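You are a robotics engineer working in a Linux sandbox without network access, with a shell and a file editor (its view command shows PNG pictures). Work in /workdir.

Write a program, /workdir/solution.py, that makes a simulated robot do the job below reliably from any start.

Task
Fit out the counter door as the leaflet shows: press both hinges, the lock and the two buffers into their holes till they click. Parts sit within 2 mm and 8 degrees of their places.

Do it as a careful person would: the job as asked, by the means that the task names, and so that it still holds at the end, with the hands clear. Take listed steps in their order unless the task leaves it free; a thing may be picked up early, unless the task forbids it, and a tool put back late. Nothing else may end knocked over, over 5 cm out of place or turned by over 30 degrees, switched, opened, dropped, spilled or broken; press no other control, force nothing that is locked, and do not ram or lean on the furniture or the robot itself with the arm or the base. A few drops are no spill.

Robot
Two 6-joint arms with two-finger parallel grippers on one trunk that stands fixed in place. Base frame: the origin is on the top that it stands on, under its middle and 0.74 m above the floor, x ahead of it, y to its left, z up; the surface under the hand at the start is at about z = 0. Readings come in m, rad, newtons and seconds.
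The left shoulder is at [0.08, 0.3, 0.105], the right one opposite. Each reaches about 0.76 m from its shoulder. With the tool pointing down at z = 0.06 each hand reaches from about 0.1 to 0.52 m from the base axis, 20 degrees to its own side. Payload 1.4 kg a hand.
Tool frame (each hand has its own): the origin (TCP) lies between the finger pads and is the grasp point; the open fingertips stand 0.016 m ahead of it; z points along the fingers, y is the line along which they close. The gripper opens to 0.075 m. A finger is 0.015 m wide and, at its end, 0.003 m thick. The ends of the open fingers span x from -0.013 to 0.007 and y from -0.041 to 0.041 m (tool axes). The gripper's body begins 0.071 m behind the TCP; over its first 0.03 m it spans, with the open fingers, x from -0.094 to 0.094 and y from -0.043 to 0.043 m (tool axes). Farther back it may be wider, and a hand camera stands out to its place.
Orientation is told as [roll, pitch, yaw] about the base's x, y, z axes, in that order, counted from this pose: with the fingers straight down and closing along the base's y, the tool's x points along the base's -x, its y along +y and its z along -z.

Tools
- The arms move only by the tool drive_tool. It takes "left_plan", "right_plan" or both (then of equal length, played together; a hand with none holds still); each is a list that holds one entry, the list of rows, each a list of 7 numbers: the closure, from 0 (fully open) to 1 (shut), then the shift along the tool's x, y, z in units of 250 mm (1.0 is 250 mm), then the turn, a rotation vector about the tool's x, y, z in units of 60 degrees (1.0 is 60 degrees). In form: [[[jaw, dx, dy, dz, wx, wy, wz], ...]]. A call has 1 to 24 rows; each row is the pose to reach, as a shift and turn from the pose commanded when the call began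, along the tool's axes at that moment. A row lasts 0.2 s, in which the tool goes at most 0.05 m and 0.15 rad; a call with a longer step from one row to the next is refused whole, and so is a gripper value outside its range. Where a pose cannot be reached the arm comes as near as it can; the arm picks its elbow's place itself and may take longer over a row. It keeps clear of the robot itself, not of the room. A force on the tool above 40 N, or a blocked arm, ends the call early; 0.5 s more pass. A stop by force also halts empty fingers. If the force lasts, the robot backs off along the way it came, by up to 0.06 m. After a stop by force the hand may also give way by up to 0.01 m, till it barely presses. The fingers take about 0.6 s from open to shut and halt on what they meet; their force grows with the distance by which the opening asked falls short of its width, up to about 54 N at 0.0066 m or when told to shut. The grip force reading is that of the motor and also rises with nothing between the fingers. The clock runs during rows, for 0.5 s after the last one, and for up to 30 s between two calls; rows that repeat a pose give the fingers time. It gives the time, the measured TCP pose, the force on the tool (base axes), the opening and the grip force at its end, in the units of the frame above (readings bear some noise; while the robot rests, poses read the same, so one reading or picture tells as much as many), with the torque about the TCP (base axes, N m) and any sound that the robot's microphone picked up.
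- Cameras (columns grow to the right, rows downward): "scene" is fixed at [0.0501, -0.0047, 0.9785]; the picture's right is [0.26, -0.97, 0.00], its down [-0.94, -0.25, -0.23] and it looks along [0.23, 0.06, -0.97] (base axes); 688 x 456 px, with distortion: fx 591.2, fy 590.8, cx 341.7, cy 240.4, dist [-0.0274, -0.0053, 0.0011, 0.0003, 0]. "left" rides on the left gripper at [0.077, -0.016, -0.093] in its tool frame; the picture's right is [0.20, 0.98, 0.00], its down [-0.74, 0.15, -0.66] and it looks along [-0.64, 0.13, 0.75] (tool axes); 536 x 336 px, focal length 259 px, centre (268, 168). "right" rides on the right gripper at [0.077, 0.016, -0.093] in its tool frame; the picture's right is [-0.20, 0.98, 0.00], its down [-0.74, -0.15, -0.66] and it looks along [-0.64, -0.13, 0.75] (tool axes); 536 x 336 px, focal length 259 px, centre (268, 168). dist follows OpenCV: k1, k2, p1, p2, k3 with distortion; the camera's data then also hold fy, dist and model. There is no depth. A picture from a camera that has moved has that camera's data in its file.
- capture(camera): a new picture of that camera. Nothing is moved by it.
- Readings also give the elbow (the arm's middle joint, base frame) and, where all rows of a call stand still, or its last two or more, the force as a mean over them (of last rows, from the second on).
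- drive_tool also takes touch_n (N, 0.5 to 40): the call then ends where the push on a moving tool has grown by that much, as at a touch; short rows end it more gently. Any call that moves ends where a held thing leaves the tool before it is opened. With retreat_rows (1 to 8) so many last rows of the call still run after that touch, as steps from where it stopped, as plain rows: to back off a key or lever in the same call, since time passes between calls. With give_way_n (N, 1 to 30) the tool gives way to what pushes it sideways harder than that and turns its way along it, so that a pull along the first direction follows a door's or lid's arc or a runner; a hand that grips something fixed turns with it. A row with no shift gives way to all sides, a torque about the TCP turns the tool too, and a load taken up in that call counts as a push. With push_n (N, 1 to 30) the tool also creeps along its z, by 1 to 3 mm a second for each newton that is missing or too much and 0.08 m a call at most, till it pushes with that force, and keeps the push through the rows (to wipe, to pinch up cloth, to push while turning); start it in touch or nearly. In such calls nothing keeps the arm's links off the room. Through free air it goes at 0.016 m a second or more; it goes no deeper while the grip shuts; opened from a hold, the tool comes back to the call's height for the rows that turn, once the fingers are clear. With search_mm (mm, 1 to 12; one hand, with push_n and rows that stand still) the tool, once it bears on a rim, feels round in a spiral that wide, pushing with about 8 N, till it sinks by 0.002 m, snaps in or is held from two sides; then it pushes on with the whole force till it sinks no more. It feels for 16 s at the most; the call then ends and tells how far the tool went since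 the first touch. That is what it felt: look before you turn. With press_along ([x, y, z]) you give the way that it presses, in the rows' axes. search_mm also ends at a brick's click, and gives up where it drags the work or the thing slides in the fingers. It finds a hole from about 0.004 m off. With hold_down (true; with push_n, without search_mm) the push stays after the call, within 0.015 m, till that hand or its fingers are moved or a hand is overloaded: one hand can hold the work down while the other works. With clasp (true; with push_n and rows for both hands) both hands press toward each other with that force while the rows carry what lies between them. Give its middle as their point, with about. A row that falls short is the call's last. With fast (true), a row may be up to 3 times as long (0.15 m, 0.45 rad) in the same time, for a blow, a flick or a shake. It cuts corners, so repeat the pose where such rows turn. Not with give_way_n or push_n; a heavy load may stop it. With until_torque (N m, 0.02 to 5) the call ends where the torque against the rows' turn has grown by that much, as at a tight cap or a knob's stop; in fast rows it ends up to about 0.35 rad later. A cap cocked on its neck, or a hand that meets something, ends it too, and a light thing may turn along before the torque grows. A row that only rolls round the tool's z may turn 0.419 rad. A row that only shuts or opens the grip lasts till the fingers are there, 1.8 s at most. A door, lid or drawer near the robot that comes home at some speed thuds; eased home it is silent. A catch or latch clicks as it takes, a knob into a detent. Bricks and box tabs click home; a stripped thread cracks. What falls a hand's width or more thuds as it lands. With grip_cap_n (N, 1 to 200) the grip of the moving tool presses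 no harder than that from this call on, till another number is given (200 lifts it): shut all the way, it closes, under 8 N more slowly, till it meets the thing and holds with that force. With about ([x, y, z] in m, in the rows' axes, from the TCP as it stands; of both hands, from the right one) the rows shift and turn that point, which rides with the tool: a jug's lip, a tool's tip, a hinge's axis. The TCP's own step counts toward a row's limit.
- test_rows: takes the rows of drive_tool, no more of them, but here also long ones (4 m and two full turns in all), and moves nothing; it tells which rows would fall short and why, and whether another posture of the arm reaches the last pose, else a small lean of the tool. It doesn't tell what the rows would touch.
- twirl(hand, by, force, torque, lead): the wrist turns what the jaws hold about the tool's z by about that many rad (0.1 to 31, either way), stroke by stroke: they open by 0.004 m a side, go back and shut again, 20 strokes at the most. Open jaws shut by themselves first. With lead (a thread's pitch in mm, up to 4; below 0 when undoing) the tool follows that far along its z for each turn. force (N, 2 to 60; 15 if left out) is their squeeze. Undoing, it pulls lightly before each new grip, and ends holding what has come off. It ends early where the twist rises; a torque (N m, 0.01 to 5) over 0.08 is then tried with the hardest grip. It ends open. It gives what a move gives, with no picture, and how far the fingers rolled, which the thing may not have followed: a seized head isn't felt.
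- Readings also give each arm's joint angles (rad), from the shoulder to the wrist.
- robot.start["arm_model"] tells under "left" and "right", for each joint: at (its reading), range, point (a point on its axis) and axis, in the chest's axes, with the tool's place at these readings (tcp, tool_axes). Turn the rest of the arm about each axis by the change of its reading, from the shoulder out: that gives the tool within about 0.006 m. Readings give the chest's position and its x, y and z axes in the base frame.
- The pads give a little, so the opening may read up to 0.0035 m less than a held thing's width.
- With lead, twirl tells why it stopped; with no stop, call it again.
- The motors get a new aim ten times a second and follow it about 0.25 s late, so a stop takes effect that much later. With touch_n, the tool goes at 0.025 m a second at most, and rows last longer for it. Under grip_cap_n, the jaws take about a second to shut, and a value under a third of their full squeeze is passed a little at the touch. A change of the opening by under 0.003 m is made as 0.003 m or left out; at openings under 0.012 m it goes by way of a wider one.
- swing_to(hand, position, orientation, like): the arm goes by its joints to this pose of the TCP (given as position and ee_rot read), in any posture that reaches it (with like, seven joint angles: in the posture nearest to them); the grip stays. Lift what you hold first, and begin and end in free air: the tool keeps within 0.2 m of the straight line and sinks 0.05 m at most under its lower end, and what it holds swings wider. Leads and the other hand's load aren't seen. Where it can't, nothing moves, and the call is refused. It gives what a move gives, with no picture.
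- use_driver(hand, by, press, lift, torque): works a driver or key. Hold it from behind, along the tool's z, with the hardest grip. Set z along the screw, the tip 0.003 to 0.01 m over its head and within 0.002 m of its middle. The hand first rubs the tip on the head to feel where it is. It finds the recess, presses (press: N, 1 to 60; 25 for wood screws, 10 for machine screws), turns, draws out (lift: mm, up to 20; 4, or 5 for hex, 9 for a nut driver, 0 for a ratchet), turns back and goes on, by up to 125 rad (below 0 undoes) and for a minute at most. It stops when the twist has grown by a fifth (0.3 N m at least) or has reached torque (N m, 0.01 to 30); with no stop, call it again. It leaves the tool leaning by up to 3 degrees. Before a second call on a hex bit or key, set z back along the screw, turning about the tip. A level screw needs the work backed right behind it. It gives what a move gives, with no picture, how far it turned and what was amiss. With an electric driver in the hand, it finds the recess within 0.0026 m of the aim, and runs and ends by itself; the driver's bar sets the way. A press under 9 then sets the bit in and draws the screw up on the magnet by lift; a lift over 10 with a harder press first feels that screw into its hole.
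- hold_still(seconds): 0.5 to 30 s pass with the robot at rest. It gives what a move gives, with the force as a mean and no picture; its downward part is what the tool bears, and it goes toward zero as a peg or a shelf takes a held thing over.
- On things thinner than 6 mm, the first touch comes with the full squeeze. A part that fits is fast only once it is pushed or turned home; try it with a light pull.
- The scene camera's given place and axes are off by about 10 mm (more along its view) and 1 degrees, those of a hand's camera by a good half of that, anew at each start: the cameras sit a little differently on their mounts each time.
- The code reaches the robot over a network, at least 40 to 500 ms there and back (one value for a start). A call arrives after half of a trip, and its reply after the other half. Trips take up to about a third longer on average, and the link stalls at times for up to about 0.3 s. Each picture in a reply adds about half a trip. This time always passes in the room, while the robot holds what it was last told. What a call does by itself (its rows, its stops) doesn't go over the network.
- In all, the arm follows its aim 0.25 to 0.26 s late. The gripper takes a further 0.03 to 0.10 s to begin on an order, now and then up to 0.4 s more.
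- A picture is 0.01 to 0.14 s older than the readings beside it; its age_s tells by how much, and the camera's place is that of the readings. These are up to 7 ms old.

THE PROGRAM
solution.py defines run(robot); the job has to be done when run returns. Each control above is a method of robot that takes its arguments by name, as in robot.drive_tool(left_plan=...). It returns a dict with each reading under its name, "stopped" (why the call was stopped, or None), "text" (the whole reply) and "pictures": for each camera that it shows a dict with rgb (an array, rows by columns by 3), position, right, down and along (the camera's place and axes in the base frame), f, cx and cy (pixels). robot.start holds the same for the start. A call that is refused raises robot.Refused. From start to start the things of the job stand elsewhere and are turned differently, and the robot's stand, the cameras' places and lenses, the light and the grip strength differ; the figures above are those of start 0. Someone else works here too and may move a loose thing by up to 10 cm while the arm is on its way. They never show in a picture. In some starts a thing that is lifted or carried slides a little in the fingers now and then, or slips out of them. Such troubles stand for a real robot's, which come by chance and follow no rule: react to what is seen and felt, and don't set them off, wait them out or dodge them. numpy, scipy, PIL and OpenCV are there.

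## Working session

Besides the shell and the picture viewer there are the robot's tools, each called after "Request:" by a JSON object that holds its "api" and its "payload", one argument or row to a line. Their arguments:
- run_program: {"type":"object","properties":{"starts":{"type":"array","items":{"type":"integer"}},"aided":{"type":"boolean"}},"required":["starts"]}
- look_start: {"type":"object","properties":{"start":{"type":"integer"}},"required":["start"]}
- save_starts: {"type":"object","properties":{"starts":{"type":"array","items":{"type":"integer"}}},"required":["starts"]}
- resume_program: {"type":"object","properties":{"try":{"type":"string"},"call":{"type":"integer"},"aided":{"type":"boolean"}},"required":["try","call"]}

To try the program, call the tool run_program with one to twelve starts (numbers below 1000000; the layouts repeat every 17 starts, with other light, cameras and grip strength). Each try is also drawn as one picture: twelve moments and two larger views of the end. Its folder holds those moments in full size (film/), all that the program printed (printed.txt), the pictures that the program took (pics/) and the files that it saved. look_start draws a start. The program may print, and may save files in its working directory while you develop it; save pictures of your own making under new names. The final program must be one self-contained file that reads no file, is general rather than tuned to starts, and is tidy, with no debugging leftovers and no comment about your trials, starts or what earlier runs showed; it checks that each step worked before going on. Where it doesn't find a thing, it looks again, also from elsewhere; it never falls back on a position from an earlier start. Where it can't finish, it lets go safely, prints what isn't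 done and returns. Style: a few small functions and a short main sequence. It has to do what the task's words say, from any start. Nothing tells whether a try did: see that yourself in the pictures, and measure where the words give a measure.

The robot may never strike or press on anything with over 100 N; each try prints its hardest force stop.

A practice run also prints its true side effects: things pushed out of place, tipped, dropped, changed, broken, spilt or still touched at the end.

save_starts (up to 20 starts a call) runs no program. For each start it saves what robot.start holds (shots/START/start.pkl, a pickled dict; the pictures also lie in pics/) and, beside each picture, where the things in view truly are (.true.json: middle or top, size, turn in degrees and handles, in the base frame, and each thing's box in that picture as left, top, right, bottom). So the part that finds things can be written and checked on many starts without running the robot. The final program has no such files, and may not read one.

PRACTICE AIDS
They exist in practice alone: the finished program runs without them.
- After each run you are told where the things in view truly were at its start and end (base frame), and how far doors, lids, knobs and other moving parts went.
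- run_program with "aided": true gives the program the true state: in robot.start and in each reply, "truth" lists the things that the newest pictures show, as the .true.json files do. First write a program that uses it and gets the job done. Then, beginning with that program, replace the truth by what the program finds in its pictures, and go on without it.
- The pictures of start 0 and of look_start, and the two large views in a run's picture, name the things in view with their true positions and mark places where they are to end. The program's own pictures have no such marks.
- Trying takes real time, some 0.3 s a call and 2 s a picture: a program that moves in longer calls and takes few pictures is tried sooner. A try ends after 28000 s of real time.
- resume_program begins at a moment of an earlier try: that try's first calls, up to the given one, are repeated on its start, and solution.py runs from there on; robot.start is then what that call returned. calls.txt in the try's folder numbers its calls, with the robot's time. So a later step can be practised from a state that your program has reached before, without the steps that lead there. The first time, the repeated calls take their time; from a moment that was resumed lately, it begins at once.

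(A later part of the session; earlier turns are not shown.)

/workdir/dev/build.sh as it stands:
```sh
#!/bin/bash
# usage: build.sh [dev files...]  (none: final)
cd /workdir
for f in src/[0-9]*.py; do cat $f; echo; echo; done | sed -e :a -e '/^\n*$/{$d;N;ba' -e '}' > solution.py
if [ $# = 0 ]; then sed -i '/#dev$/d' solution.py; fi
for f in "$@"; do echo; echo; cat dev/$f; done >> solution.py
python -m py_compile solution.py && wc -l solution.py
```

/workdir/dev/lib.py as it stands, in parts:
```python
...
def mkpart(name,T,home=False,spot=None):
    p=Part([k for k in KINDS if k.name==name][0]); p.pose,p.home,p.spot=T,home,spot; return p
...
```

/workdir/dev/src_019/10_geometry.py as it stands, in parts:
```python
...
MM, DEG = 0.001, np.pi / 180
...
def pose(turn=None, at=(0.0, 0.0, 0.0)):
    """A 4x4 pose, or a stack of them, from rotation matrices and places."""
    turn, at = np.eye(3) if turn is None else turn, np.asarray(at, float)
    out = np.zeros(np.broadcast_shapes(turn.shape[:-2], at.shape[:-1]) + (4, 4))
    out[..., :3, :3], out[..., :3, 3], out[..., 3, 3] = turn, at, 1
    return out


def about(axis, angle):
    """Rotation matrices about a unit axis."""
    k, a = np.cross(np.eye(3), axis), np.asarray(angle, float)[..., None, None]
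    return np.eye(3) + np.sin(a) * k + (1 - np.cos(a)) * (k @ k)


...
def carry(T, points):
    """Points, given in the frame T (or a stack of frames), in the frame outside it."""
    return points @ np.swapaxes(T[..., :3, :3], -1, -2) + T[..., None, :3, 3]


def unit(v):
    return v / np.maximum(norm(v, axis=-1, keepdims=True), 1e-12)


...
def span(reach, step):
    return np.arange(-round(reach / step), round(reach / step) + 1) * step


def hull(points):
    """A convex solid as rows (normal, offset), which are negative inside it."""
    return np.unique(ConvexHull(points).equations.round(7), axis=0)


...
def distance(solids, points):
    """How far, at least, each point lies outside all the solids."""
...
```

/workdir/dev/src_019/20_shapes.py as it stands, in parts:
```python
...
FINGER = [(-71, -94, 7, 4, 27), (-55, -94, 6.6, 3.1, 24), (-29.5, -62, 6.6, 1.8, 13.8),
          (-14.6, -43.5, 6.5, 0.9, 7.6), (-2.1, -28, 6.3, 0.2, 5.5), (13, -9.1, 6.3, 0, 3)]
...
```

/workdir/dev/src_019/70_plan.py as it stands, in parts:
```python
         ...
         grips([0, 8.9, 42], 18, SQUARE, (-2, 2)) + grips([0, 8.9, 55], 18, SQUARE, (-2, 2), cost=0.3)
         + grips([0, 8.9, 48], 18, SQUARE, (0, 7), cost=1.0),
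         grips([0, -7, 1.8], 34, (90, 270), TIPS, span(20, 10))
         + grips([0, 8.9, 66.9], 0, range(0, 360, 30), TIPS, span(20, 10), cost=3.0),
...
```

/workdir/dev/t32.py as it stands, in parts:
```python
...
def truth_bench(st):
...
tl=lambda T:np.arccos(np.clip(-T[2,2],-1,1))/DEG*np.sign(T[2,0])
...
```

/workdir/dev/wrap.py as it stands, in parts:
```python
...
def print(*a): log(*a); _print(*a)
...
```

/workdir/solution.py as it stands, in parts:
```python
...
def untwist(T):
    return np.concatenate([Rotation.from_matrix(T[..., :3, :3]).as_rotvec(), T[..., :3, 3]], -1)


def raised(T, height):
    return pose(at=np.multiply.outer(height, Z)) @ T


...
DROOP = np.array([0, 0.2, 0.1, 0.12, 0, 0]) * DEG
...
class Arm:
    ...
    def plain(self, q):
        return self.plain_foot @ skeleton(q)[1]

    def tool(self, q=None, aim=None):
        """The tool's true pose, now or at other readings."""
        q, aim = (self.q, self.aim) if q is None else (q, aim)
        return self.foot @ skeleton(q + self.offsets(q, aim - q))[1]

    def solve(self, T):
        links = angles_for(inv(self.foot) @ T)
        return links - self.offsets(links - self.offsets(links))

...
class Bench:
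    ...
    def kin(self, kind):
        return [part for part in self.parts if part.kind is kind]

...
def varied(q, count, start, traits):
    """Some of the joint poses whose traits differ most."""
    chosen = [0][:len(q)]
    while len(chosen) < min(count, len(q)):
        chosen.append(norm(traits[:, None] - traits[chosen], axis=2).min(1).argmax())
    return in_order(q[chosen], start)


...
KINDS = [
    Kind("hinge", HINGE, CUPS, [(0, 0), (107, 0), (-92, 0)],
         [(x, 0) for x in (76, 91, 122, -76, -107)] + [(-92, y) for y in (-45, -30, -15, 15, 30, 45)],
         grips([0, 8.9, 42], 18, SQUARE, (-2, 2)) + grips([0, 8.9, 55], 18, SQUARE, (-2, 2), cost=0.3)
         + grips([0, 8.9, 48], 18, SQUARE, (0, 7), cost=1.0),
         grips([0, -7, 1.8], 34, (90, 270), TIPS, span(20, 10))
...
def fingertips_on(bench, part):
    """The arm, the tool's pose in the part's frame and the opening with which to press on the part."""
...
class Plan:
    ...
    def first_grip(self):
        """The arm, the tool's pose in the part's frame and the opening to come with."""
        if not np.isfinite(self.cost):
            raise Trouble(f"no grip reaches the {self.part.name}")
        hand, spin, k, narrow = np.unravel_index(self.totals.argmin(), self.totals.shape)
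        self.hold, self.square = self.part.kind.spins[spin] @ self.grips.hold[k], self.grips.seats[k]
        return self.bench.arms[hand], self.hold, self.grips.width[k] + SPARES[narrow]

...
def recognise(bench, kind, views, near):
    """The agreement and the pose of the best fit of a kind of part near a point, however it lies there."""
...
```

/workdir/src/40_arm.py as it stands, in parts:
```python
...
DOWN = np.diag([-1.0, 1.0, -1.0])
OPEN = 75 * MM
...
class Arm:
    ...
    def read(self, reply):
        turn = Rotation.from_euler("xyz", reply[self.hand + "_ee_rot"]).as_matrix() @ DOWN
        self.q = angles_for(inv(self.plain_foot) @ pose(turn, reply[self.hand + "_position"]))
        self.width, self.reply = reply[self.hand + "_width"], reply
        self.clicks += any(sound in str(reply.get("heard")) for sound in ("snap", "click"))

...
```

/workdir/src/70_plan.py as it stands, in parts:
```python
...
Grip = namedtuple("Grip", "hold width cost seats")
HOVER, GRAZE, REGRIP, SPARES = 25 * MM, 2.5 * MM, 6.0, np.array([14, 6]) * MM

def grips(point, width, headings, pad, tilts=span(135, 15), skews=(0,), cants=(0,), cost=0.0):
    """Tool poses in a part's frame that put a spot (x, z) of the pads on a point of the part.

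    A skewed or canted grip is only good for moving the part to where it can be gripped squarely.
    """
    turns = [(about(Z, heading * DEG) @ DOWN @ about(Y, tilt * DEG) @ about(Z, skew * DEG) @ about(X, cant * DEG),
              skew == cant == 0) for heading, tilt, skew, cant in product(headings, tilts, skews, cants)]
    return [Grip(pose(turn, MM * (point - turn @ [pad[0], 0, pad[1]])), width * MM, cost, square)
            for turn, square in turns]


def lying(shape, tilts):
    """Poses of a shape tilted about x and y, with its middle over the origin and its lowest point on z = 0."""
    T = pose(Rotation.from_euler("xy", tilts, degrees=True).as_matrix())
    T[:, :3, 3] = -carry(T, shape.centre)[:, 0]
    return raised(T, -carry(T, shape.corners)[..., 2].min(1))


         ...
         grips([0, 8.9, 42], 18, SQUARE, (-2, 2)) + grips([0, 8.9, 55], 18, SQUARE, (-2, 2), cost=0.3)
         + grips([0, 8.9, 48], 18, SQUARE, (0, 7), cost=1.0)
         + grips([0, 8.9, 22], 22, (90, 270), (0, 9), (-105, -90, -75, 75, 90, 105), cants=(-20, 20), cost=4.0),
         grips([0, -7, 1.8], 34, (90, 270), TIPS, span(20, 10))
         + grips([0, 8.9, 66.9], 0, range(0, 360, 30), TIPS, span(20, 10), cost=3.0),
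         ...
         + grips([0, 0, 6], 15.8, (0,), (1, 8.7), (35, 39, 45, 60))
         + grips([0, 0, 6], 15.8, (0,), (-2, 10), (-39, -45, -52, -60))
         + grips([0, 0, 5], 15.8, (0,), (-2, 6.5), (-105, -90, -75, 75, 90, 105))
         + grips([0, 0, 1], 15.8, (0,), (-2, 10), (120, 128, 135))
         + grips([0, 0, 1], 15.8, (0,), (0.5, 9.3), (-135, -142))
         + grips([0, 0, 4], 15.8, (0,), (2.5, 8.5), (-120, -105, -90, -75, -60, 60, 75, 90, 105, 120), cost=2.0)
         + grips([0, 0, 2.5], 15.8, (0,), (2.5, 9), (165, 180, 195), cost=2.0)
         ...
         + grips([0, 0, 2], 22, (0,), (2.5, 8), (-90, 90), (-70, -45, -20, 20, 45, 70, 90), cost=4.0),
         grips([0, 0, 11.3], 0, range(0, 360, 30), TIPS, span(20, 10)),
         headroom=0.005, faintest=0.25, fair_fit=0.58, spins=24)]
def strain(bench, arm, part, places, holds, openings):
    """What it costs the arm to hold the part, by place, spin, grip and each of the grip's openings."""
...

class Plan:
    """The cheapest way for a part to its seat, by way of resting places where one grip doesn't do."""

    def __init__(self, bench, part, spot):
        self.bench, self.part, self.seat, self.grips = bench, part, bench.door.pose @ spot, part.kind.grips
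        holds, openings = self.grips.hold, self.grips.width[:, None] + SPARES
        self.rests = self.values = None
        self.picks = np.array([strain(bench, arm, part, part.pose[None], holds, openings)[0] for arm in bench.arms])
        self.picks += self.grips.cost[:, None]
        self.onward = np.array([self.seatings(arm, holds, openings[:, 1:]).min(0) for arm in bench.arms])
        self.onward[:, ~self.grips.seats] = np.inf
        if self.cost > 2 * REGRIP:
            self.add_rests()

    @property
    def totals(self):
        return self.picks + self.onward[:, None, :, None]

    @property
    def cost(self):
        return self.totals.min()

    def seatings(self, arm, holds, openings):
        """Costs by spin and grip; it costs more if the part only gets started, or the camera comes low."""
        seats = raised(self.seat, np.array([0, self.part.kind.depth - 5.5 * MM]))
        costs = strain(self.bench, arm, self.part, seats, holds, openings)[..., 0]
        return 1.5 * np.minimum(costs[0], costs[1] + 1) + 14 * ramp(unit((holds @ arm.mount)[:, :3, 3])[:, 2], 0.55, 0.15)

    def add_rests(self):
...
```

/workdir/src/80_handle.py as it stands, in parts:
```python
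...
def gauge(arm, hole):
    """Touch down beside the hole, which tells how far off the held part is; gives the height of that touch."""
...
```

```bash
cd /workdir; python - <<'EOF'
def sub(f,a,b,n=1):
    s=open(f).read(); assert s.count(a)>=1,(f,a); open(f,'w').write(s.replace(a,b) if n==0 else s.replace(a,b,n))
f='src/70_plan.py'
s=open(f).read()
a,b=s.index('def grips('),s.index('def lying')
s=s[:a]+'''def grips(point, width, headings, pad, tilts=span(135, 15), cost=0.0):
    """Tool poses in a part's frame that put a spot (x, z) of the pads on a point of the part."""
    turns = [about(Z, heading * DEG) @ DOWN @ about(Y, tilt * DEG) for heading, tilt in product(headings, tilts)]
    return [Grip(pose(turn, MM * (point - turn @ [pad[0], 0, pad[1]])), width * MM, cost, True) for turn in turns]


'''+s[b:]
open(f,'w').write(s)
sub(f,'''(0, 7), cost=1.0)
         + grips([0, 8.9, 22], 22, (90, 270), (0, 9), (-105, -90, -75, 75, 90, 105), cants=(-20, 20), cost=4.0),
''','''(0, 7), cost=1.0),
''')
sub(f,'''         + grips([0, 0, 6], 15.8, (0,), (-2, 10), (-39, -45, -52, -60))''','''         + grips([0, 0, 7], 15.8, (0,), (-2, 10), (-39, -45, -52, -60))''')
sub(f,'''         + grips([0, 0, 1], 15.8, (0,), (0.5, 9.3), (-135, -142))
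''','''         + grips([0, 0, 1], 15.8, (0,), (0.5, 9.3), (-135, -142)),
''')
s=open(f).read()
a,b=s.index('         + grips([0, 0, 4], 15.8, (0,), (2.5, 8.5)'),s.index('         grips([0, 0, 11.3], 0')
s=s[:a]+s[b:]
a,b=s.index('class Plan:'),s.index('    @property\n    def totals')
s=s[:a]+'''def odd_grips(bench, part, count=4000):
    """The easiest of many random pinches; they only serve to move a part out of a tight place."""
    points, random = part.shape.at[::3], bench.dice.uniform
    turns = Rotation.from_euler("ZYX", random([0, -40, -22], [360, 52, 22], (count, 3)), degrees=True).as_matrix() @ DOWN
    spots = part.shape.centre + random(0, 1, (count, 1)) * (bench.dice.choice(points, count) - part.shape.centre)
    holds = pose(part.pose[:3, :3].T @ turns, spots) @ pose(at=-MM * random([-7, 0, 4], [4, 0, 11], (count, 3)))
    local = carry(inv(holds), points)
    between = distance([PAD], local) < 0
    touches = []
    for side in (-1, 1):
        out = np.where(between, side * local[..., 1], -1)
        touching = (out > out.max(1, keepdims=True) - 0.7 * MM)[..., None]
        touches.append((local * touching).sum(1) / touching.sum(1))
    across = touches[1] - touches[0]
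    width, skew = across[:, 1] + MM, 1 - unit(across)[:, 1]
    sound = (skew < 0.08) & (distance([PAD], np.array(touches)).max(0) < -2 * MM) & (local[..., 2].min(1) > -0.06)
    sound &= (width > 4 * MM) & (width < OPEN - SPARES[0])
    holds = holds @ pose(at=(touches[0] + touches[1]) / 2 * Y)
    found = Grip(holds[sound], width[sound], 3 + 30 * skew[sound], ~sound[sound])
    costs = [strain(bench, arm, part, part.pose[None], found.hold, found.width[:, None] + SPARES) for arm in bench.arms]
    best = np.argsort(np.min(costs, (1, 2, 4)) + found.cost)[:, :12].ravel()
    return Grip(*(column[best] for column in found))


class Plan:
    """The cheapest way for a part to its seat, by way of resting places where one grip doesn't do."""

    def __init__(self, bench, part, spot):
        self.bench, self.part, self.seat = bench, part, bench.door.pose @ spot
        self.weigh(part.kind.grips)
        if self.cost > 5 * REGRIP:
            self.weigh(Grip(*map(np.concatenate, zip(self.grips, odd_grips(bench, part)))))

    def weigh(self, choice):
        """Work out what it costs to take the part with each grip, and to go on from there."""
        bench, part, holds, openings = self.bench, self.part, choice.hold, choice.width[:, None] + SPARES
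        self.grips, self.rests, self.values = choice, None, None
        self.picks = np.array([strain(bench, arm, part, part.pose[None], holds, openings)[0] for arm in bench.arms])
        self.picks += choice.cost[:, None]
        self.onward = np.array([self.seatings(arm, holds, openings[:, 1:]).min(0) for arm in bench.arms])
        self.onward[:, ~choice.seats] = np.inf
        if self.cost > 2 * REGRIP and np.isfinite(self.picks).any():
            self.add_rests()

'''+s[b:]
open(f,'w').write(s)
open('src/20_shapes.py','a').write('''PAD = hull(MM * np.array([[x, y, row[0]] for row in FINGER for x in row[1:3] for y in (-99, 99)]))
''')
EOF
cd dev; python t32.py $(seq 0 16) | grep -v "hinge.* t0 [1-5]\.[0-9] .*| [1-5]\.[0-9] "
```

```text
[183, 114, 24]
0 lock [ 0.27 -0.23] t0 2.6 r -15/-15 o53 0s
0 buffer [0.27 0.34] t90 21.3 l 0/-90 o22 | 15.5 l -51/39 o22 1s
0 buffer [ 0.22 -0.25] t90 25.4 l -17/-93 o32 | 25.8 r 3/-89 o36 5s
1 lock [0.11 0.01] t0 8.7 l 15/15 o53 0s
1 buffer [0.55 0.35] t90 22.5 l -13/78 o32 | 21.7 l -14/77 o32 4s
1 buffer [ 0.18 -0.2 ] t90 21.8 l -19/-96 o36 | 21.4 l -20/-90 o35 6s
2 lock [ 0.32 -0.31] t0 3.2 r 0/0 o53 0s
2 buffer [ 0.39 -0.19] t90 20.6 r 0/-90 o30 | 21.1 r 0/-90 o30 1s
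2 buffer [0.29 0.39] t90 17.8 l 0/90 o30 | 18.2 l 0/90 o30 1s
3 lock [ 0.27 -0.23] t0 2.3 r -15/-15 o53 0s
3 buffer [0.27 0.32] t180 32.7 l 1/-179 o30 | 31.1 l -15/165 o30 16s
3 buffer [ 0.33 -0.33] t90 22.5 r -7/85 o36 | 21.0 r -10/84 o36 5s
4 lock [ 0.31 -0.31] t0 2.4 r -15/-15 o53 0s
4 buffer [0.26 0.32] t90 18.8 l 0/-90 o30 | 19.5 l 0/-90 o30 2s
4 buffer [ 0.21 -0.27] t90 22.9 r 15/-75 o30 | 23.6 r 15/-75 o30 2s
5 hinge [0.4  0.21] t0 10.4 l -15/-15 o32 | 4.8 l 0/0 o32 1s
5 lock [ 0.22 -0.24] t0 6.6 r 0/0 o53 0s
5 buffer [0.23 0.3 ] t90 23.2 l 30/120 o30 | 22.4 l 30/120 o30 2s
5 buffer [ 0.19 -0.31] t90 22.0 r 30/-60 o30 | 21.2 r 30/-60 o30 2s
6 lock [ 0.3  -0.29] t0 2.7 r 0/0 o53 0s
6 buffer [0.3 0.3] t90 18.3 l 0/90 o30 | 18.3 l 0/90 o30 1s
6 buffer [ 0.42 -0.38] t90 25.0 r 15/105 o22 | 25.1 r 15/105 o22 1s
7 lock [ 0.27 -0.28] t0 2.8 r -15/-15 o53 0s
7 buffer [0.23 0.34] t90 18.9 l 0/-90 o30 | 19.5 l 0/90 o30 1s
7 buffer [ 0.27 -0.34] t0 4.4 r 0/0 o30 | 5.7 r 0/0 o30 0s
8 hinge [0.37 0.23] t0 7.1 l 30/30 o32 | 4.4 l 15/15 o32 0s
8 lock [ 0.27 -0.28] t0 3.0 r -15/-15 o53 0s
8 buffer [0.24 0.34] t90 20.4 l 0/-90 o30 | 18.7 l 0/-90 o30 1s
8 buffer [ 0.22 -0.36] t90 24.3 r -6/85 o35 | 22.6 r -14/80 o32 5s
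9 lock [ 0.29 -0.29] t0 3.0 r -15/-15 o53 0s
9 buffer [ 0.42 -0.39] t125 27.4 r -10/-135 o30 | 21.1 r -10/-135 o30 1s
9 buffer [0.32 0.34] t90 19.0 l -30/60 o30 | 15.8 l -51/39 o30 1s
10 lock [ 0.27 -0.29] t0 3.6 r -15/-15 o53 0s
10 buffer [0.33 0.33] t90 18.6 l 0/-90 o30 | 18.7 l 0/-90 o30 1s
10 buffer [ 0.42 -0.35] t90 21.0 r -22/87 o26 | 21.1 r -6/-94 o35 4s
11 hinge [0.22 0.29] t0 3.2 l 0/0 o32 | 6.1 l -15/-15 o32 0s
11 lock [ 0.27 -0.18] t0 5.5 r 15/15 o53 0s
11 buffer [0.21 0.36] t90 23.8 l -15/-105 o30 | 23.3 l -15/-105 o30 1s
11 buffer [ 0.41 -0.28] t90 20.8 r -17/82 o36 | 20.7 r -8/88 o36 5s
12 hinge [0.64 0.27] t106 INF False True | 36.8 l 17/-104 o24 1s
12 hinge [ 0.22 -0.19] t91 15.9 r -31/60 o32 | 16.1 r -31/60 o32 1s
12 lock [ 0.14 -0.08] t0 3.5 l 0/0 o53 0s
12 buffer [0.56 0.34] t180 33.1 l -15/165 o30 | 32.3 l -16/164 o30 10s
12 buffer [ 0.06 -0.08] t180 INF False True | INF False True 11s
13 lock [ 0.28 -0.21] t0 10.7 r -15/-15 o53 0s
13 buffer [0.22 0.36] t90 24.1 l -7/-93 o33 | 23.9 l 3/-89 o35 5s
13 buffer [ 0.27 -0.26] t0 17.4 l -39/-39 o30 | 7.1 r 0/0 o30 1s
14 lock [ 0.22 -0.26] t0 2.9 r 0/0 o53 0s
14 buffer [ 0.21 -0.37] t90 24.4 r -15/-105 o22 | 25.1 r -15/-105 o22 1s
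14 buffer [0.24 0.34] t90 20.3 l 0/90 o30 | 21.4 l 0/90 o30 1s
15 hinge [ 0.41 -0.38] t91 26.3 r 1/-90 o32 | 20.7 r 1/-90 o32 1s
15 lock [ 0.22 -0.34] t0 2.3 r 0/0 o53 0s
15 buffer [0.21 0.17] t90 14.5 r -51/39 o30 | 13.6 r -51/39 o30 1s
15 buffer [ 0.29 -0.44] t90 24.0 r -13/77 o33 | 22.5 r -9/84 o35 4s
16 lock [ 0.27 -0.23] t0 3.4 r -15/-15 o53 0s
16 buffer [0.27 0.36] t90 18.9 l 0/90 o30 | 18.2 l 0/90 o30 1s
16 buffer [ 0.36 -0.33] t90 22.1 r -10/-96 o36 | 21.3 r -6/-90 o36 4s
```

```bash
cd /workdir; dev/build.sh wrap.py; python -m pyflakes solution.py 2>&1 | head; cd dev; cat > t40.py <<'EOF'
from t32 import *
def log(*a,fit=None): print(*a)
b=truth_bench(4); kind=KINDS[0]; p=b.kin(kind)[0]; P=Plan(b,p,kind.spots[0]); arm,hold,o=P.first_grip()
seat=b.door.pose@kind.spots[0]; p.grasp=p.in_hand=inv(hold); arm.load=p; arm.opening=0; arm.width=.017
arm.q=arm.aim=arm.solve(raised(seat,.03)@hold)
def play(aims,**k):
    a=np.vstack([arm.aim,aims]); T=arm.plain(a); st=untwist(inv(T[:-1])@T[1:]); print('  rows',len(aims),norm(st[:,:3],axis=1).max().round(3),norm(st[:,3:],axis=1).max().round(3))
    arm.aim=aims[-1]; arm.q=arm.aim+DROOP; T=arm.tool(); h=(T@inv(hold)-seat)[2,3]
    if h<FLOOR[0]: arm.q=arm.solve(raised(T,FLOOR[0]-h))
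arm.play=play; FLOOR=[.014]
rim=gauge(arm,seat); FLOOR=[.012]; print(hop(arm,seat,rim))
print(recognise(b,kind,[],p.centre)[0], varied(np.zeros((0,6)),3,arm.q,unit((arm.tool(np.zeros((0,6)),np.zeros((0,6)))@arm.mount)[:,:3,3]-p.centre)))
for k in KINDS:
    p=mkpart(k.name,b.door.pose@k.spots[0]); a,h,o=fingertips_on(b,p); print(a.hand,tl(h),o)
EOF
python t40.py
```

```text
1808 solution.py
python3.13: No module named pyflakes
  rows 23 0.075 0.018
  rows 23 0.074 0.018
  rows 23 0.074 0.018
  rows 23 0.074 0.018
  rows 23 0.075 0.019
  rows 23 0.075 0.018
  rows 23 0.069 0.016
0.002195694572847011
0.0 []
right 0.0 0.034
right -19.999999999999993 0.0
right 10.000000000000012 0.0
```

Request:
{"api": "run_program", "payload": {
  "starts": [34,35,36,37,38,39,40,41,42,43,45,49]
}}

```text
start 34: the program ran to its end; ended at 1480 s after 549 calls; force stops 0; side effects: none; picture: runs/020_start34/film.png
truly, at the start (base frame, m): counter door blank middle [0.247, 0.026, 0.009], turned 22.0 degrees; concealed hinge middle [0.366, 0.27, 0.046], turned 2.0 degrees; concealed hinge middle [0.36, -0.255, 0.046], turned -180.0 degrees; brass cupboard lock middle [0.272, -0.232, 0.016], turned 0.0 degrees; door buffer middle [0.266, 0.342, 0.008], turned -149.0 degrees; door buffer middle [0.219, -0.247, 0.008], turned 112.0 degrees; hinge parts board middle [0.326, 0.268, 0.009], turned -88.0 degrees; lock parts board middle [0.32, -0.255, 0.009], turned -90.0 degrees; counter door leaflet middle [0.572, 0.037, 0.133], turned -88.0 degrees
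truly, at the end (base frame, m): counter door blank middle [0.246, 0.026, 0.009], turned 22.0 degrees; concealed hinge middle [0.304, 0.135, 0.046], turned 22.0 degrees; concealed hinge middle [0.128, 0.062, 0.046], turned 22.0 degrees; brass cupboard lock middle [0.275, -0.045, 0.016], turned 22.0 degrees; door buffer middle [0.405, 0.003, 0.019], turned 131.0 degrees; door buffer middle [0.15, -0.103, 0.019], turned -97.0 degrees
Trying again: the fingers did not get round the buffer
Trying again: stopped in row 22 (left hand): the held thing left the tool; the commanded pose is now the measured one
cpu 168 s, pictures 117

start 35: the program ran to its end; ended at 1774 s after 605 calls; force stops 0; side effects: none; picture: runs/020_start35/film.png
truly, at the start (base frame, m): counter door blank middle [0.286, 0.165, 0.009], turned 155.0 degrees; concealed hinge middle [0.555, 0.239, 0.046], turned -44.0 degrees; concealed hinge middle [0.18, -0.117, 0.046], turned 135.0 degrees; brass cupboard lock middle [0.108, 0.011, 0.015], turned 76.0 degrees; door buffer middle [0.55, 0.351, 0.008], turned -66.0 degrees; door buffer middle [0.179, -0.204, 0.008], turned 101.0 degrees; hinge parts board middle [0.527, 0.266, 0.009], turned -134.0 degrees; counter door leaflet middle [0.573, -0.032, 0.133], turned -137.0 degrees; lock parts board middle [0.152, -0.088, 0.009], turned -135.0 degrees
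truly, at the end (base frame, m): counter door blank middle [0.286, 0.165, 0.009], turned 155.0 degrees; concealed hinge middle [0.338, 0.053, 0.046], turned 155.0 degrees; concealed hinge middle [0.166, 0.134, 0.046], turned 155.0 degrees; brass cupboard lock middle [0.318, 0.233, 0.016], turned 155.0 degrees; door buffer middle [0.445, 0.18, 0.019], turned -124.0 degrees; door buffer middle [0.196, 0.297, 0.019], turned -59.0 degrees
Trying again: the lock slipped out
Trying again: stopped in row 5 (left hand): the held thing left the tool; the commanded pose is now the measured one
cpu 250 s, pictures 125

start 36: the program ran to its end; ended at 1339 s after 534 calls; force stops 0; side effects: none; picture: runs/020_start36/film.png
truly, at the start (base frame, m): counter door blank middle [0.28, 0.018, 0.009], turned -92.0 degrees; concealed hinge middle [0.388, 0.267, 0.046], turned -1.0 degrees; concealed hinge middle [0.328, -0.237, 0.046], turned 176.0 degrees; brass cupboard lock middle [0.321, -0.306, 0.016], turned 166.0 degrees; door buffer middle [0.295, 0.385, 0.008], turned 16.0 degrees; door buffer middle [0.393, -0.19, 0.008], turned 110.0 degrees; hinge parts board middle [0.348, 0.268, 0.009], turned -91.0 degrees; lock parts board middle [0.288, -0.234, 0.009], turned -94.0 degrees; counter door leaflet middle [0.569, -0.045, 0.133], turned -91.0 degrees
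truly, at the end (base frame, m): counter door blank middle [0.28, 0.017, 0.009], turned -92.0 degrees; concealed hinge middle [0.361, 0.11, 0.046], turned -91.0 degrees; concealed hinge middle [0.356, -0.08, 0.046], turned -92.0 degrees; brass cupboard lock middle [0.203, 0.02, 0.016], turned -92.0 degrees; door buffer middle [0.194, -0.118, 0.019], turned -88.0 degrees; door buffer middle [0.201, 0.158, 0.019], turned 65.0 degrees; hinge parts board middle [0.348, 0.268, 0.009], turned -91.0 degrees
cpu 163 s, pictures 114

start 37: the program ran to its end; ended at 2947 s after 1001 calls; force stops 2, the hardest at 45 N; side effects: cd door is still touched; picture: runs/020_start37/film.png
truly, at the start (base frame, m): counter door blank middle [0.254, 0.014, 0.009], turned -24.0 degrees; concealed hinge middle [0.377, 0.253, 0.046], turned 2.0 degrees; concealed hinge middle [0.36, -0.255, 0.046], turned -180.0 degrees; brass cupboard lock middle [0.272, -0.232, 0.016], turned 0.0 degrees; door buffer middle [0.265, 0.319, 0.01], turned 12.0 degrees; door buffer middle [0.326, -0.333, 0.008], turned -106.0 degrees; hinge parts board middle [0.337, 0.251, 0.009], turned -88.0 degrees; lock parts board middle [0.32, -0.255, 0.009], turned -90.0 degrees; counter door leaflet middle [0.575, -0.049, 0.133], turned -90.0 degrees
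truly, at the end (base frame, m): counter door blank middle [0.193, 0.114, 0.02], turned 10.0 degrees; concealed hinge middle [0.085, 0.172, 0.062], turned 10.0 degrees; concealed hinge middle [0.272, 0.204, 0.066], turned 9.0 degrees; brass cupboard lock middle [0.205, 0.038, 0.022], turned 10.0 degrees; door buffer middle [0.07, 0.009, 0.021], turned -6.0 degrees; hinge parts board middle [0.336, 0.251, 0.009], turned -89.0 degrees; lock parts board middle [0.319, -0.255, 0.009], turned -90.0 degrees
Taking a new grip: a pose was out of reach
Trying again: there is no good place for the buffer
Taking a new grip: the buffer did not find its hole
Trying again: there is no good place for the buffer
Taking a new grip: the buffer did not find its hole
Trying again: there is no good place for the buffer
Trying again: stopped in row 14 (right hand): the force on the tool passed its limit at 43 N (the readings are from after the stop); the commanded pose is now the measured one
call limit
cpu 231 s, pictures 192

start 38: the program ran to its end; ended at 2578 s after 1001 calls; force stops 0; side effects: none; picture: runs/020_start38/film.png
truly, at the start (base frame, m): counter door blank middle [0.279, -0.088, 0.009], turned 12.0 degrees; concealed hinge middle [0.379, 0.228, 0.046], turned 6.0 degrees; concealed hinge middle [0.384, -0.357, 0.046], turned 161.0 degrees; brass cupboard lock middle [0.308, -0.308, 0.016], turned -19.0 degrees; door buffer middle [0.257, 0.321, 0.008], turned 164.0 degrees; door buffer middle [0.212, -0.274, 0.008], turned 72.0 degrees; lock parts board middle [0.346, -0.344, 0.009], turned -109.0 degrees; hinge parts board middle [0.339, 0.224, 0.009], turned -84.0 degrees; counter door leaflet middle [0.568, -0.027, 0.133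], turned -90.0 degrees
truly, at the end (base frame, m): counter door blank middle [0.278, -0.088, 0.009], turned 12.0 degrees; concealed hinge middle [0.356, 0.008, 0.046], turned 12.0 degrees; concealed hinge middle [0.169, -0.03, 0.046], turned 11.0 degrees; brass cupboard lock middle [0.294, -0.163, 0.016], turned 12.0 degrees; door buffer middle [0.43, -0.141, 0.019], turned 158.0 degrees; door buffer middle [0.116, -0.251, 0.008], turned -58.0 degrees; hinge parts board middle [0.339, 0.224, 0.009], turned -84.0 degrees; counter door leaflet middle [0.568, -0.027, 0.133], turned -90.0 degrees; lock parts board middle [0.346, -0.344, 0.009], turned -109.0 degrees
Trying again: no free way for the left arm
Trying again: no free way for the left arm
Trying again: no free way for the left arm
Trying again: no free way for the left arm
Trying again: no free way for the left arm
Trying again: no free way for the left arm
Trying again: no free way for the left arm
Trying again: no free way for the left arm
Trying again: no free way for the left arm
Trying again: no free way for the left arm
Trying again: no free way for the left arm
Trying again: no free way for the left arm
Looking afresh: a buffer would not go home
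Trying again: no free way for the left arm
Trying again: no free way for the left arm
Trying again: no free way for the left arm
Trying again: no free way for the left arm
Trying again: no free way for the left arm
REFUSED swing_to it found no way there; nothing moved
REFUSED swing_to it found no way there; nothing moved
Trying again: no free way for the left arm
Trying again: no free way for the left arm
Trying again: no free way for the left arm
Trying again: no free way for the left arm
Trying again: no free way for the left arm
Trying again: a pose was out of reach
Trying again: no free way for the left arm
Trying again: a pose was out of reach
Trying again: no free way for the left arm
Looking afresh: a buffer would not go home
call limit
cpu 337 s, pictures 220

start 39: the program ran to its end; ended at 1407 s after 543 calls; force stops 0; side effects: none; picture: runs/020_start39/film.png
truly, at the start (base frame, m): counter door blank middle [0.255, -0.045, 0.009], turned -172.0 degrees; concealed hinge middle [0.397, 0.209, 0.046], turned 12.0 degrees; concealed hinge middle [0.362, -0.296, 0.046], turned -179.0 degrees; brass cupboard lock middle [0.223, -0.239, 0.016], turned 97.0 degrees; door buffer middle [0.23, 0.3, 0.008], turned -73.0 degrees; door buffer middle [0.187, -0.308, 0.008], turned 1.0 degrees; lock parts board middle [0.322, -0.296, 0.009], turned -89.0 degrees; hinge parts board middle [0.358, 0.2, 0.009], turned -78.0 degrees; counter door leaflet middle [0.581, -0.04, 0.133], turned -88.0 degrees
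truly, at the end (base frame, m): counter door blank middle [0.254, -0.045, 0.009], turned -172.0 degrees; concealed hinge middle [0.36, -0.11, 0.046], turned -172.0 degrees; concealed hinge middle [0.171, -0.136, 0.046], turned -172.0 degrees; brass cupboard lock middle [0.244, 0.03, 0.016], turned -172.0 degrees; door buffer middle [0.107, 0.017, 0.019], turned 83.0 degrees; door buffer middle [0.38, 0.055, 0.019], turned 110.0 degrees
cpu 165 s, pictures 113

start 40: the program ran to its end; ended at 1192 s after 451 calls; force stops 0; side effects: none; picture: runs/020_start40/film.png
truly, at the start (base frame, m): counter door blank middle [0.288, -0.05, 0.009], turned -94.0 degrees; concealed hinge middle [0.37, 0.206, 0.046], turned -3.0 degrees; concealed hinge middle [0.385, -0.307, 0.046], turned -178.0 degrees; brass cupboard lock middle [0.296, -0.287, 0.016], turned 2.0 degrees; door buffer middle [0.301, 0.301, 0.008], turned -75.0 degrees; door buffer middle [0.423, -0.383, 0.008], turned -70.0 degrees; lock parts board middle [0.345, -0.308, 0.009], turned -88.0 degrees; hinge parts board middle [0.33, 0.208, 0.009], turned -93.0 degrees; counter door leaflet middle [0.571, 0.032, 0.133], turned -91.0 degrees
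truly, at the end (base frame, m): counter door blank middle [0.288, -0.05, 0.009], turned -94.0 degrees; concealed hinge middle [0.373, 0.039, 0.046], turned -94.0 degrees; concealed hinge middle [0.36, -0.151, 0.046], turned -94.0 degrees; brass cupboard lock middle [0.212, -0.045, 0.016], turned -94.0 degrees; door buffer middle [0.216, 0.093, 0.019], turned 26.0 degrees; door buffer middle [0.197, -0.182, 0.019], turned -90.0 degrees
cpu 120 s, pictures 91

start 41: the program ran to its end; ended at 1032 s after 408 calls; force stops 0; side effects: none; picture: runs/020_start41/film.png
truly, at the start (base frame, m): counter door blank middle [0.252, -0.05, 0.009], turned 89.0 degrees; concealed hinge middle [0.358, 0.219, 0.046], turned -11.0 degrees; concealed hinge middle [0.36, -0.305, 0.046], turned -180.0 degrees; brass cupboard lock middle [0.272, -0.282, 0.016], turned 0.0 degrees; door buffer middle [0.233, 0.338, 0.008], turned 1.0 degrees; door buffer middle [0.27, -0.34, 0.019], turned -90.0 degrees; lock parts board middle [0.32, -0.305, 0.009], turned -90.0 degrees; hinge parts board middle [0.319, 0.226, 0.009], turned -101.0 degrees; counter door leaflet middle [0.57, -0.048, 0.133], turned -93.0 degrees
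truly, at the end (base frame, m): counter door blank middle [0.252, -0.05, 0.009], turned 89.0 degrees; concealed hinge middle [0.175, 0.046, 0.046], turned 89.0 degrees; concealed hinge middle [0.172, -0.144, 0.046], turned 89.0 degrees; brass cupboard lock middle [0.329, -0.051, 0.016], turned 89.0 degrees; door buffer middle [0.336, 0.087, 0.019], turned 47.0 degrees; door buffer middle [0.332, -0.189, 0.019], turned 105.0 degrees
cpu 118 s, pictures 85

start 42: the program ran to its end; ended at 1735 s after 647 calls; force stops 0; side effects: none; picture: runs/020_start42/film.png
truly, at the start (base frame, m): counter door blank middle [0.276, -0.047, 0.009], turned 136.0 degrees; concealed hinge middle [0.367, 0.232, 0.046], turned 4.0 degrees; concealed hinge middle [0.36, -0.305, 0.046], turned -180.0 degrees; brass cupboard lock middle [0.272, -0.282, 0.016], turned 0.0 degrees; door buffer middle [0.242, 0.34, 0.008], turned 139.0 degrees; lock parts board middle [0.32, -0.305, 0.009], turned -90.0 degrees; hinge parts board middle [0.327, 0.229, 0.009], turned -86.0 degrees; counter door leaflet middle [0.575, -0.087, 0.133], turned -90.0 degrees
truly, at the end (base frame, m): counter door blank middle [0.276, -0.047, 0.009], turned 136.0 degrees; concealed hinge middle [0.153, -0.037, 0.046], turned 136.0 degrees; concealed hinge middle [0.289, -0.17, 0.046], turned 136.0 degrees; brass cupboard lock middle [0.329, 0.008, 0.016], turned 136.0 degrees; door buffer middle [0.234, 0.108, 0.019], turned 176.0 degrees; door buffer middle [0.432, -0.085, 0.019], turned 167.0 degrees; lock parts board middle [0.321, -0.303, 0.009], turned -91.0 degrees
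Trying again: the fingers met something
Trying again: the fingers met something
Trying again: the fingers met something
Trying again: the buffer is not where it was
cpu 177 s, pictures 134

start 43: the program ran to its end; ended at 2310 s after 861 calls; force stops 0; side effects: none; picture: runs/020_start43/film.png
truly, at the start (base frame, m): counter door blank middle [0.317, -0.044, 0.009], turned 85.0 degrees; concealed hinge middle [0.381, 0.216, 0.046], turned 4.0 degrees; concealed hinge middle [0.379, -0.303, 0.046], turned -173.0 degrees; brass cupboard lock middle [0.288, -0.291, 0.016], turned 7.0 degrees; door buffer middle [0.322, 0.338, 0.008], turned -116.0 degrees; door buffer middle [0.424, -0.387, 0.011], turned 57.0 degrees; lock parts board middle [0.339, -0.308, 0.009], turned -83.0 degrees; hinge parts board middle [0.341, 0.212, 0.009], turned -86.0 degrees; counter door leaflet middle [0.578, -0.012, 0.133], turned -89.0 degrees
truly, at the end (base frame, m): counter door blank middle [0.315, -0.039, 0.009], turned 86.0 degrees; concealed hinge middle [0.243, 0.061, 0.046], turned 86.0 degrees; concealed hinge middle [0.23, -0.128, 0.046], turned 86.0 degrees; brass cupboard lock middle [0.391, -0.044, 0.016], turned 86.0 degrees; door buffer middle [0.407, 0.093, 0.019], turned 64.0 degrees; door buffer middle [0.387, -0.182, 0.019], turned 41.0 degrees; lock parts board middle [0.339, -0.308, 0.009], turned -83.0 degrees
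Looking afresh: the door is not where it was
cpu 191 s, pictures 173

start 45: the program ran to its end; ended at 1395 s after 562 calls; force stops 0; side effects: none; picture: runs/020_start45/film.png
truly, at the start (base frame, m): counter door blank middle [0.253, 0.047, 0.009], turned -86.0 degrees; concealed hinge middle [0.216, 0.286, 0.04], turned -128.0 degrees; concealed hinge middle [0.361, -0.204, 0.046], turned -180.0 degrees; brass cupboard lock middle [0.273, -0.181, 0.016], turned 0.0 degrees; door buffer middle [0.213, 0.365, 0.008], turned 68.0 degrees; door buffer middle [0.408, -0.28, 0.008], turned 125.0 degrees; hinge parts board middle [0.326, 0.314, 0.009], turned -94.0 degrees; lock parts board middle [0.321, -0.204, 0.009], turned -90.0 degrees; counter door leaflet middle [0.574, 0.045, 0.133], turned -88.0 degrees
truly, at the end (base frame, m): counter door blank middle [0.254, 0.047, 0.009], turned -86.0 degrees; concealed hinge middle [0.326, 0.147, 0.046], turned -86.0 degrees; concealed hinge middle [0.339, -0.043, 0.046], turned -86.0 degrees; brass cupboard lock middle [0.178, 0.042, 0.016], turned -86.0 degrees; door buffer middle [0.163, 0.18, 0.019], turned -30.0 degrees; door buffer middle [0.181, -0.096, 0.019], turned -65.0 degrees; hinge parts board middle [0.326, 0.314, 0.009], turned -94.0 degrees
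Trying again: no grip reaches the buffer
cpu 151 s, pictures 123

start 49: the program ran to its end; ended at 1390 s after 508 calls; force stops 0; side effects: none; picture: runs/020_start49/film.png
truly, at the start (base frame, m): counter door blank middle [0.265, -0.098, 0.009], turned 15.0 degrees; concealed hinge middle [0.379, 0.19, 0.046], turned 30.0 degrees; concealed hinge middle [0.41, -0.375, 0.018], turned -127.0 degrees; brass cupboard lock middle [0.219, -0.336, 0.015], turned 151.0 degrees; door buffer middle [0.214, 0.17, 0.008], turned 34.0 degrees; door buffer middle [0.295, -0.436, 0.008], turned -141.0 degrees; lock parts board middle [0.319, -0.364, 0.009], turned -92.0 degrees; hinge parts board middle [0.345, 0.17, 0.009], turned -60.0 degrees; counter door leaflet middle [0.585, -0.095, 0.133], turned -90.0 degrees
truly, at the end (base frame, m): counter door blank middle [0.265, -0.098, 0.009], turned 15.0 degrees; concealed hinge middle [0.336, 0.002, 0.046], turned 15.0 degrees; concealed hinge middle [0.152, -0.047, 0.046], turned 15.0 degrees; brass cupboard lock middle [0.284, -0.172, 0.016], turned 15.0 degrees; door buffer middle [0.419, -0.142, 0.019], turned -116.0 degrees; door buffer middle [0.152, -0.213, 0.019], turned -30.0 degrees; lock parts board middle [0.319, -0.364, 0.009], turned -92.0 degrees
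cpu 243 s, pictures 108
```

```bash
cd /workdir; cp solution.py dev/sol020.py; grep -n "plan buffer" runs/020_start37/log.txt | head -1; awk '/plan buffer/{f=1} f' runs/020_start37/log.txt | grep -v "in hand 0\|  door\|  fit\|bear\|peak" | cut -c1-170 | head -150
```

```text
85:359 t1073 plan buffer
359 t1073 plan buffer
359 t1073 pick buffer right cost 12.4 tilts -50 39 0.030
363 t1096   see part 0.62 [ 0.4 -0.3  1. ]
365 t1105   there [-0.158  0.115  0.213  0.013  0.832  0.139] [-0.3, -0.8, 0.0]
377 t1144   gauge [0.2 0.1 1.8] 9 [-1.7, -0.6, 2.0]
383 t1169   hop [ 0.4 -0.1 -2.6] [-1.0, 0.8, 0.8]
384 t1174    sunk [-0.3  0.6 -5.4]
392 t1190   see part 0.71 [-0.8 -1.2 -1.8]
396 t1210     !  snap
397 t1211   press right 0.0 tilt -20 [ 0.1 -3.3 -0.1 -1.5  0.7  1.7] F[-9.1, -4.8, 30.0] heard: snap
408 t1237   home? True (np.float64(0.8200480376236469), np.float32(185.31361))
408 t1237 plan buffer
408 t1237 pick buffer left cost 33.0 tilts -14 165 0.030
414 t1258   see part 0.59 [-0.8 -1.2  0.8]
415 t1262   there [-0.152 -0.014  0.007  0.375  0.452 -0.095] [-0.1, 0.3, 1.9]
419 t1268   in hand 2 [0.346 0.166 0.586] [ 0.  -2.9  0.  -1.9 -0.1  4.5] 0.0133
419 t1268   lay [0.189 0.036 0.03 ] tilt 180
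435 t1303   inspect buffer [0.189 0.043 0.028] tilt 179 0.67 [ 0.5  0.7  0.7 64.5 65.5 64.6]
435 t1303 plan buffer
435 t1303 pick buffer right cost 22.7 tilts 37 -142 0.030
441 t1322   see part 0.77 [ 0.271 -0.795  0.088]
445 t1342   there [ 0.2 -0.1  0.1 -1.2 -1.   1.6] [0.6, 0.5, 0.6]
449 t1348   lay [0.252 0.003 0.027] tilt 90
467 t1391   inspect buffer [0.257 0.008 0.026] tilt 91 0.6 [ 0.5  0.5  0.6 54.6 56.2 54.9]
467 t1391 plan buffer
467 t1391 pick buffer left cost 12.4 tilts -56 35 0.030
471 t1401   see part 0.56 [-0.4 -0.4 -1. ]
473 t1410   there [-0.   0.2  0.3 -0.1  1.  -0.3] [-1.0, 0.3, -0.3]
481 t1426   in hand 1 [0.339 0.74  0.758] [-0.  -0.  -0.  -3.5  0.1  3.6] 0.0139
486 t1454   gauge [-0.2 -0.3  3. ] 9 [-0.2, 0.1, 3.0]
492 t1479   hop [ 0.9  0.4 -6. ] [-0.3, 0.6, -0.3]
493 t1484    sunk [ 1.4 -0.4 -8.2]
500 t1497   see part 0.66 [ 0.334 -0.114 -0.004]
505 t1521     ! stopped in row 16 (left hand): the force on the tool passed its limit at 45 N (the readings are from after the stop); the commanded pose is now the measur
506 t1522   press left 0.0 tilt 20 [  5.3   7.8   0.9   6.6 -20.9  12.5] F[-0.2, -1.2, 0.3] heard: snap | stops so far: 1, the hardest at 45 N | stopped in row 16 (left h
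518 t1552   home? False (np.float64(0.029619312033238455), np.float32(187.87859))
528 t1573   inspect buffer [ 0.084 -0.023  0.019] tilt 0 0.82 [ 0.7  0.7  0.8 63.7 63.9 74. ]
528 t1573 plan buffer
528 t1573 pick buffer left cost 25.1 tilts -39 -39 0.030
535 t1597   see part 0.65 [-1.1  1.9 -0.7]
539 t1617   there [-0.4  0.1  0.1 -0.5  0.9 -2.2] [1.1, -0.9, 1.6]
553 t1668   gauge [9.2 8.4 8.3] 13 [-0.3, 2.5, 3.5]
555 t1670   in hand 2 [0.181 0.272 0.451] [ -0.  -38.9   0.    1.9   0.1   5.2] 0.0146
555 t1670 Taking a new grip: a pose was out of reach
555 t1670 Trying again: there is no good place for the buffer
567 t1696   inspect buffer [0.102 0.008 0.018] tilt 0 0.78 [ 0.8  0.8  0.7 46.8 47.5 45.5]
567 t1696 plan buffer
567 t1696 pick buffer right cost 25.6 tilts -39 -39 0.030
575 t1721   see part 0.55 [ 0.4 -0.1  0.9]
579 t1741   there [ 0.07  -0.042 -0.026 -0.803 -0.093  0.283] [-0.1, 0.3, 0.9]
593 t1791   gauge [12.6 -9.  10.3] 13 [0.0, -2.1, 2.3]
599 t1802   hop [10.5 -7.1 -0.6] [-0.9, 0.2, -1.2]
606 t1814   hop [ 9.9 -8.9 -0.9] [0.0, -1.0, -0.9]
612 t1826   hop [10.4 -6.7 -1.1] [1.4, -4.2, 5.1]
619 t1838   hop [ 9.5 -9.3 -0.7] [-0.8, 0.6, 0.1]
626 t1850   hop [11.5 -7.3 -0.5] [-0.8, 0.3, -0.6]
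633 t1867   hop [ 9.2 -6.4 -1.1] [3.1, -4.8, 5.5]
634 t1873    sunk [ 8.7 -7.8 -1.6]
635 t1878    sunk [ 8.9 -8.6 -1.3]
642 t1890   hop [ 9.9 -9.3 -0.8] [0.1, -0.2, -1.0]
649 t1902   hop [10.1 -6.3 -0.6] [-1.1, 0.2, -0.1]
655 t1913   hop [ 8.7 -7.5 -0.8] [2.3, -3.4, 6.7]
662 t1925   hop [12.3 -8.3 -0.8] [0.3, 0.1, 0.3]
665 t1929   in hand 1 [0.076 0.305 0.318] [ 0.  -0.   0.   3.5  0.1  4.7] 0.0146
672 t1968   gauge [ 8.1 -5.7  6.6] 13 [1.7, -3.2, 5.8]
678 t1977   hop [ 11.9 -10.6  -0.4] [-0.8, -0.1, 0.1]
685 t1988   hop [ 13.5 -13.6  -0.1] [-0.1, 0.9, 0.1]
692 t1997   hop [ 18.7 -12.3  -0.2] [-0.3, 1.4, 0.2]
699 t2007   hop [ 13.1 -12.2   0.2] [0.3, 1.0, 0.4]
706 t2016   hop [ 17.7 -15.7   0.1] [0.0, -0.2, -0.9]
713 t2025   hop [ 16.4 -10.2   0.2] [0.5, 0.5, 0.2]
715 t2028 Taking a new grip: the buffer did not find its hole
715 t2028 Trying again: there is no good place for the buffer
716 t2030     ! stopped in row 4 (right hand): the force on the tool changed by as much as was asked; the commanded pose now lies on the row's line, as far along as the t
728 t2054   inspect buffer [ 0.09  -0.005  0.03 ] tilt 151 0.38 [ 0.1  0.2  0.7 65.2 64.1 60.1]
751 t2111   inspect buffer [ 0.085 -0.007  0.019] tilt 0 0.83 [ 0.7  0.8  0.8 47.6 65.7 47.5]
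751 t2111 plan buffer
751 t2111 pick buffer left cost 29.9 tilts -39 -39 0.030
759 t2136   see part 0.64 [-0.5  3.   0.4]
763 t2156   there [-0.5  0.1 -0.  -0.2  0.5 -2.5] [-0.5, 1.7, 1.2]
777 t2208   gauge [ 7.4 11.7  9.2] 13 [-0.3, 4.1, 5.7]
783 t2232   hop [ 5.4  7.9 -0.6] [2.2, 4.8, 10.4]
790 t2258   hop [ 4.9  8.3 -0.6] [0.6, 6.1, 7.8]
797 t2284   hop [ 2.1  9.  -0.5] [0.7, 5.0, 7.9]
800 t2288   in hand 1 [0.127 0.322 0.384] [ 0.   0.  -0.   2.3 -0.2  3.1] 0.0143
806 t2321   gauge [3.4 5.2 4.2] 9 [-0.5, 5.7, 6.0]
812 t2346   hop [ 4.   6.6 -0.6] [1.4, 4.7, 8.6]
819 t2372   hop [ 4.   6.9 -0.5] [3.2, 5.0, 6.6]
822 t2376   in hand 1 [0.206 0.303 0.339] [ 0.  -0.  -0.   2.3 -0.   2.9] 0.0143
828 t2410   gauge [3.5 5.  4.1] 9 [0.1, 3.6, 7.3]
834 t2434   hop [ 3.1  6.2 -0.4] [0.4, 3.6, 7.0]
841 t2460   hop [ 4.   4.9 -0.6] [0.4, 3.8, 6.2]
848 t2486   hop [ 3.4  6.1 -0.7] [0.5, 4.7, 6.7]
855 t2513   hop [ 0.8  4.6 -0.7] [0.1, 4.1, 3.8]
862 t2539   hop [ 1.5  6.2 -0.8] [-0.7, 3.8, 6.8]
869 t2565   hop [ 0.4  6.7 -0.6] [0.0, 2.8, 5.8]
876 t2591   hop [-1.9  4.1 -0.5] [0.2, 2.0, 4.9]
883 t2617   hop [ 1.9  6.2 -0.9] [1.7, 4.7, 7.3]
890 t2643   hop [-5.4  6.1 -0.7] [0.3, 3.2, 5.1]
897 t2669   hop [ 1.   4.1 -0.8] [1.0, 1.8, 4.3]
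904 t2695   hop [-0.7  8.1 -0.8] [-0.5, 3.8, 5.3]
906 t2698 Taking a new grip: the buffer did not find its hole
906 t2698 Trying again: there is no good place for the buffer
918 t2723   inspect buffer [ 0.081 -0.016  0.027] tilt 179 0.57 [ 0.4  0.6  0.6 65.9 60.3 63.9]
943 t2787   inspect buffer [ 0.337 -0.117  0.019] tilt 0 0.83 [ 0.8  0.8  0.7 56.  59.  47.4]
943 t2787 plan buffer
943 t2787 pick buffer right cost 13.1 tilts 15 15 0.030
947 t2800   see part 0.81 [ 0.69  -0.071  0.038]
951 t2820   there [ 0.1  0.2 -0.1 -0.4 -1.  -1.9] [1.1, 0.0, 1.8]
957 t2832     ! stopped in row 14 (right hand): the force on the tool passed its limit at 43 N (the readings are from after the stop); the commanded pose is now the measu
958 t2833 Trying again: stopped in row 14 (right hand): the force on the tool passed its limit at 43 N (the readings are from after the stop); the commanded pose is now t
972 t2867   inspect buffer [0.3   0.034 0.008] tilt 90 0.0 [0. 0. 0. 0. 0. 0.]
996 t2924   inspect buffer [0.069 0.009 0.027] tilt 178 0.69 [ 0.5  0.7  0.7 63.  58.  64.7]
996 t2924 plan buffer
996 t2924 pick buffer left cost 31.3 tilts 38 -142 0.030
1000 t2943   see part 0.66 [0.872 0.766 0.057]
1001 t2947     ! stopped in row 9 (left hand): the force on the tool changed by as much as was asked; the commanded pose now lies on the row's line, as far along as the t
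1001 t2947 call limit
1001 t2947 cpu 231 s, pictures 192
```

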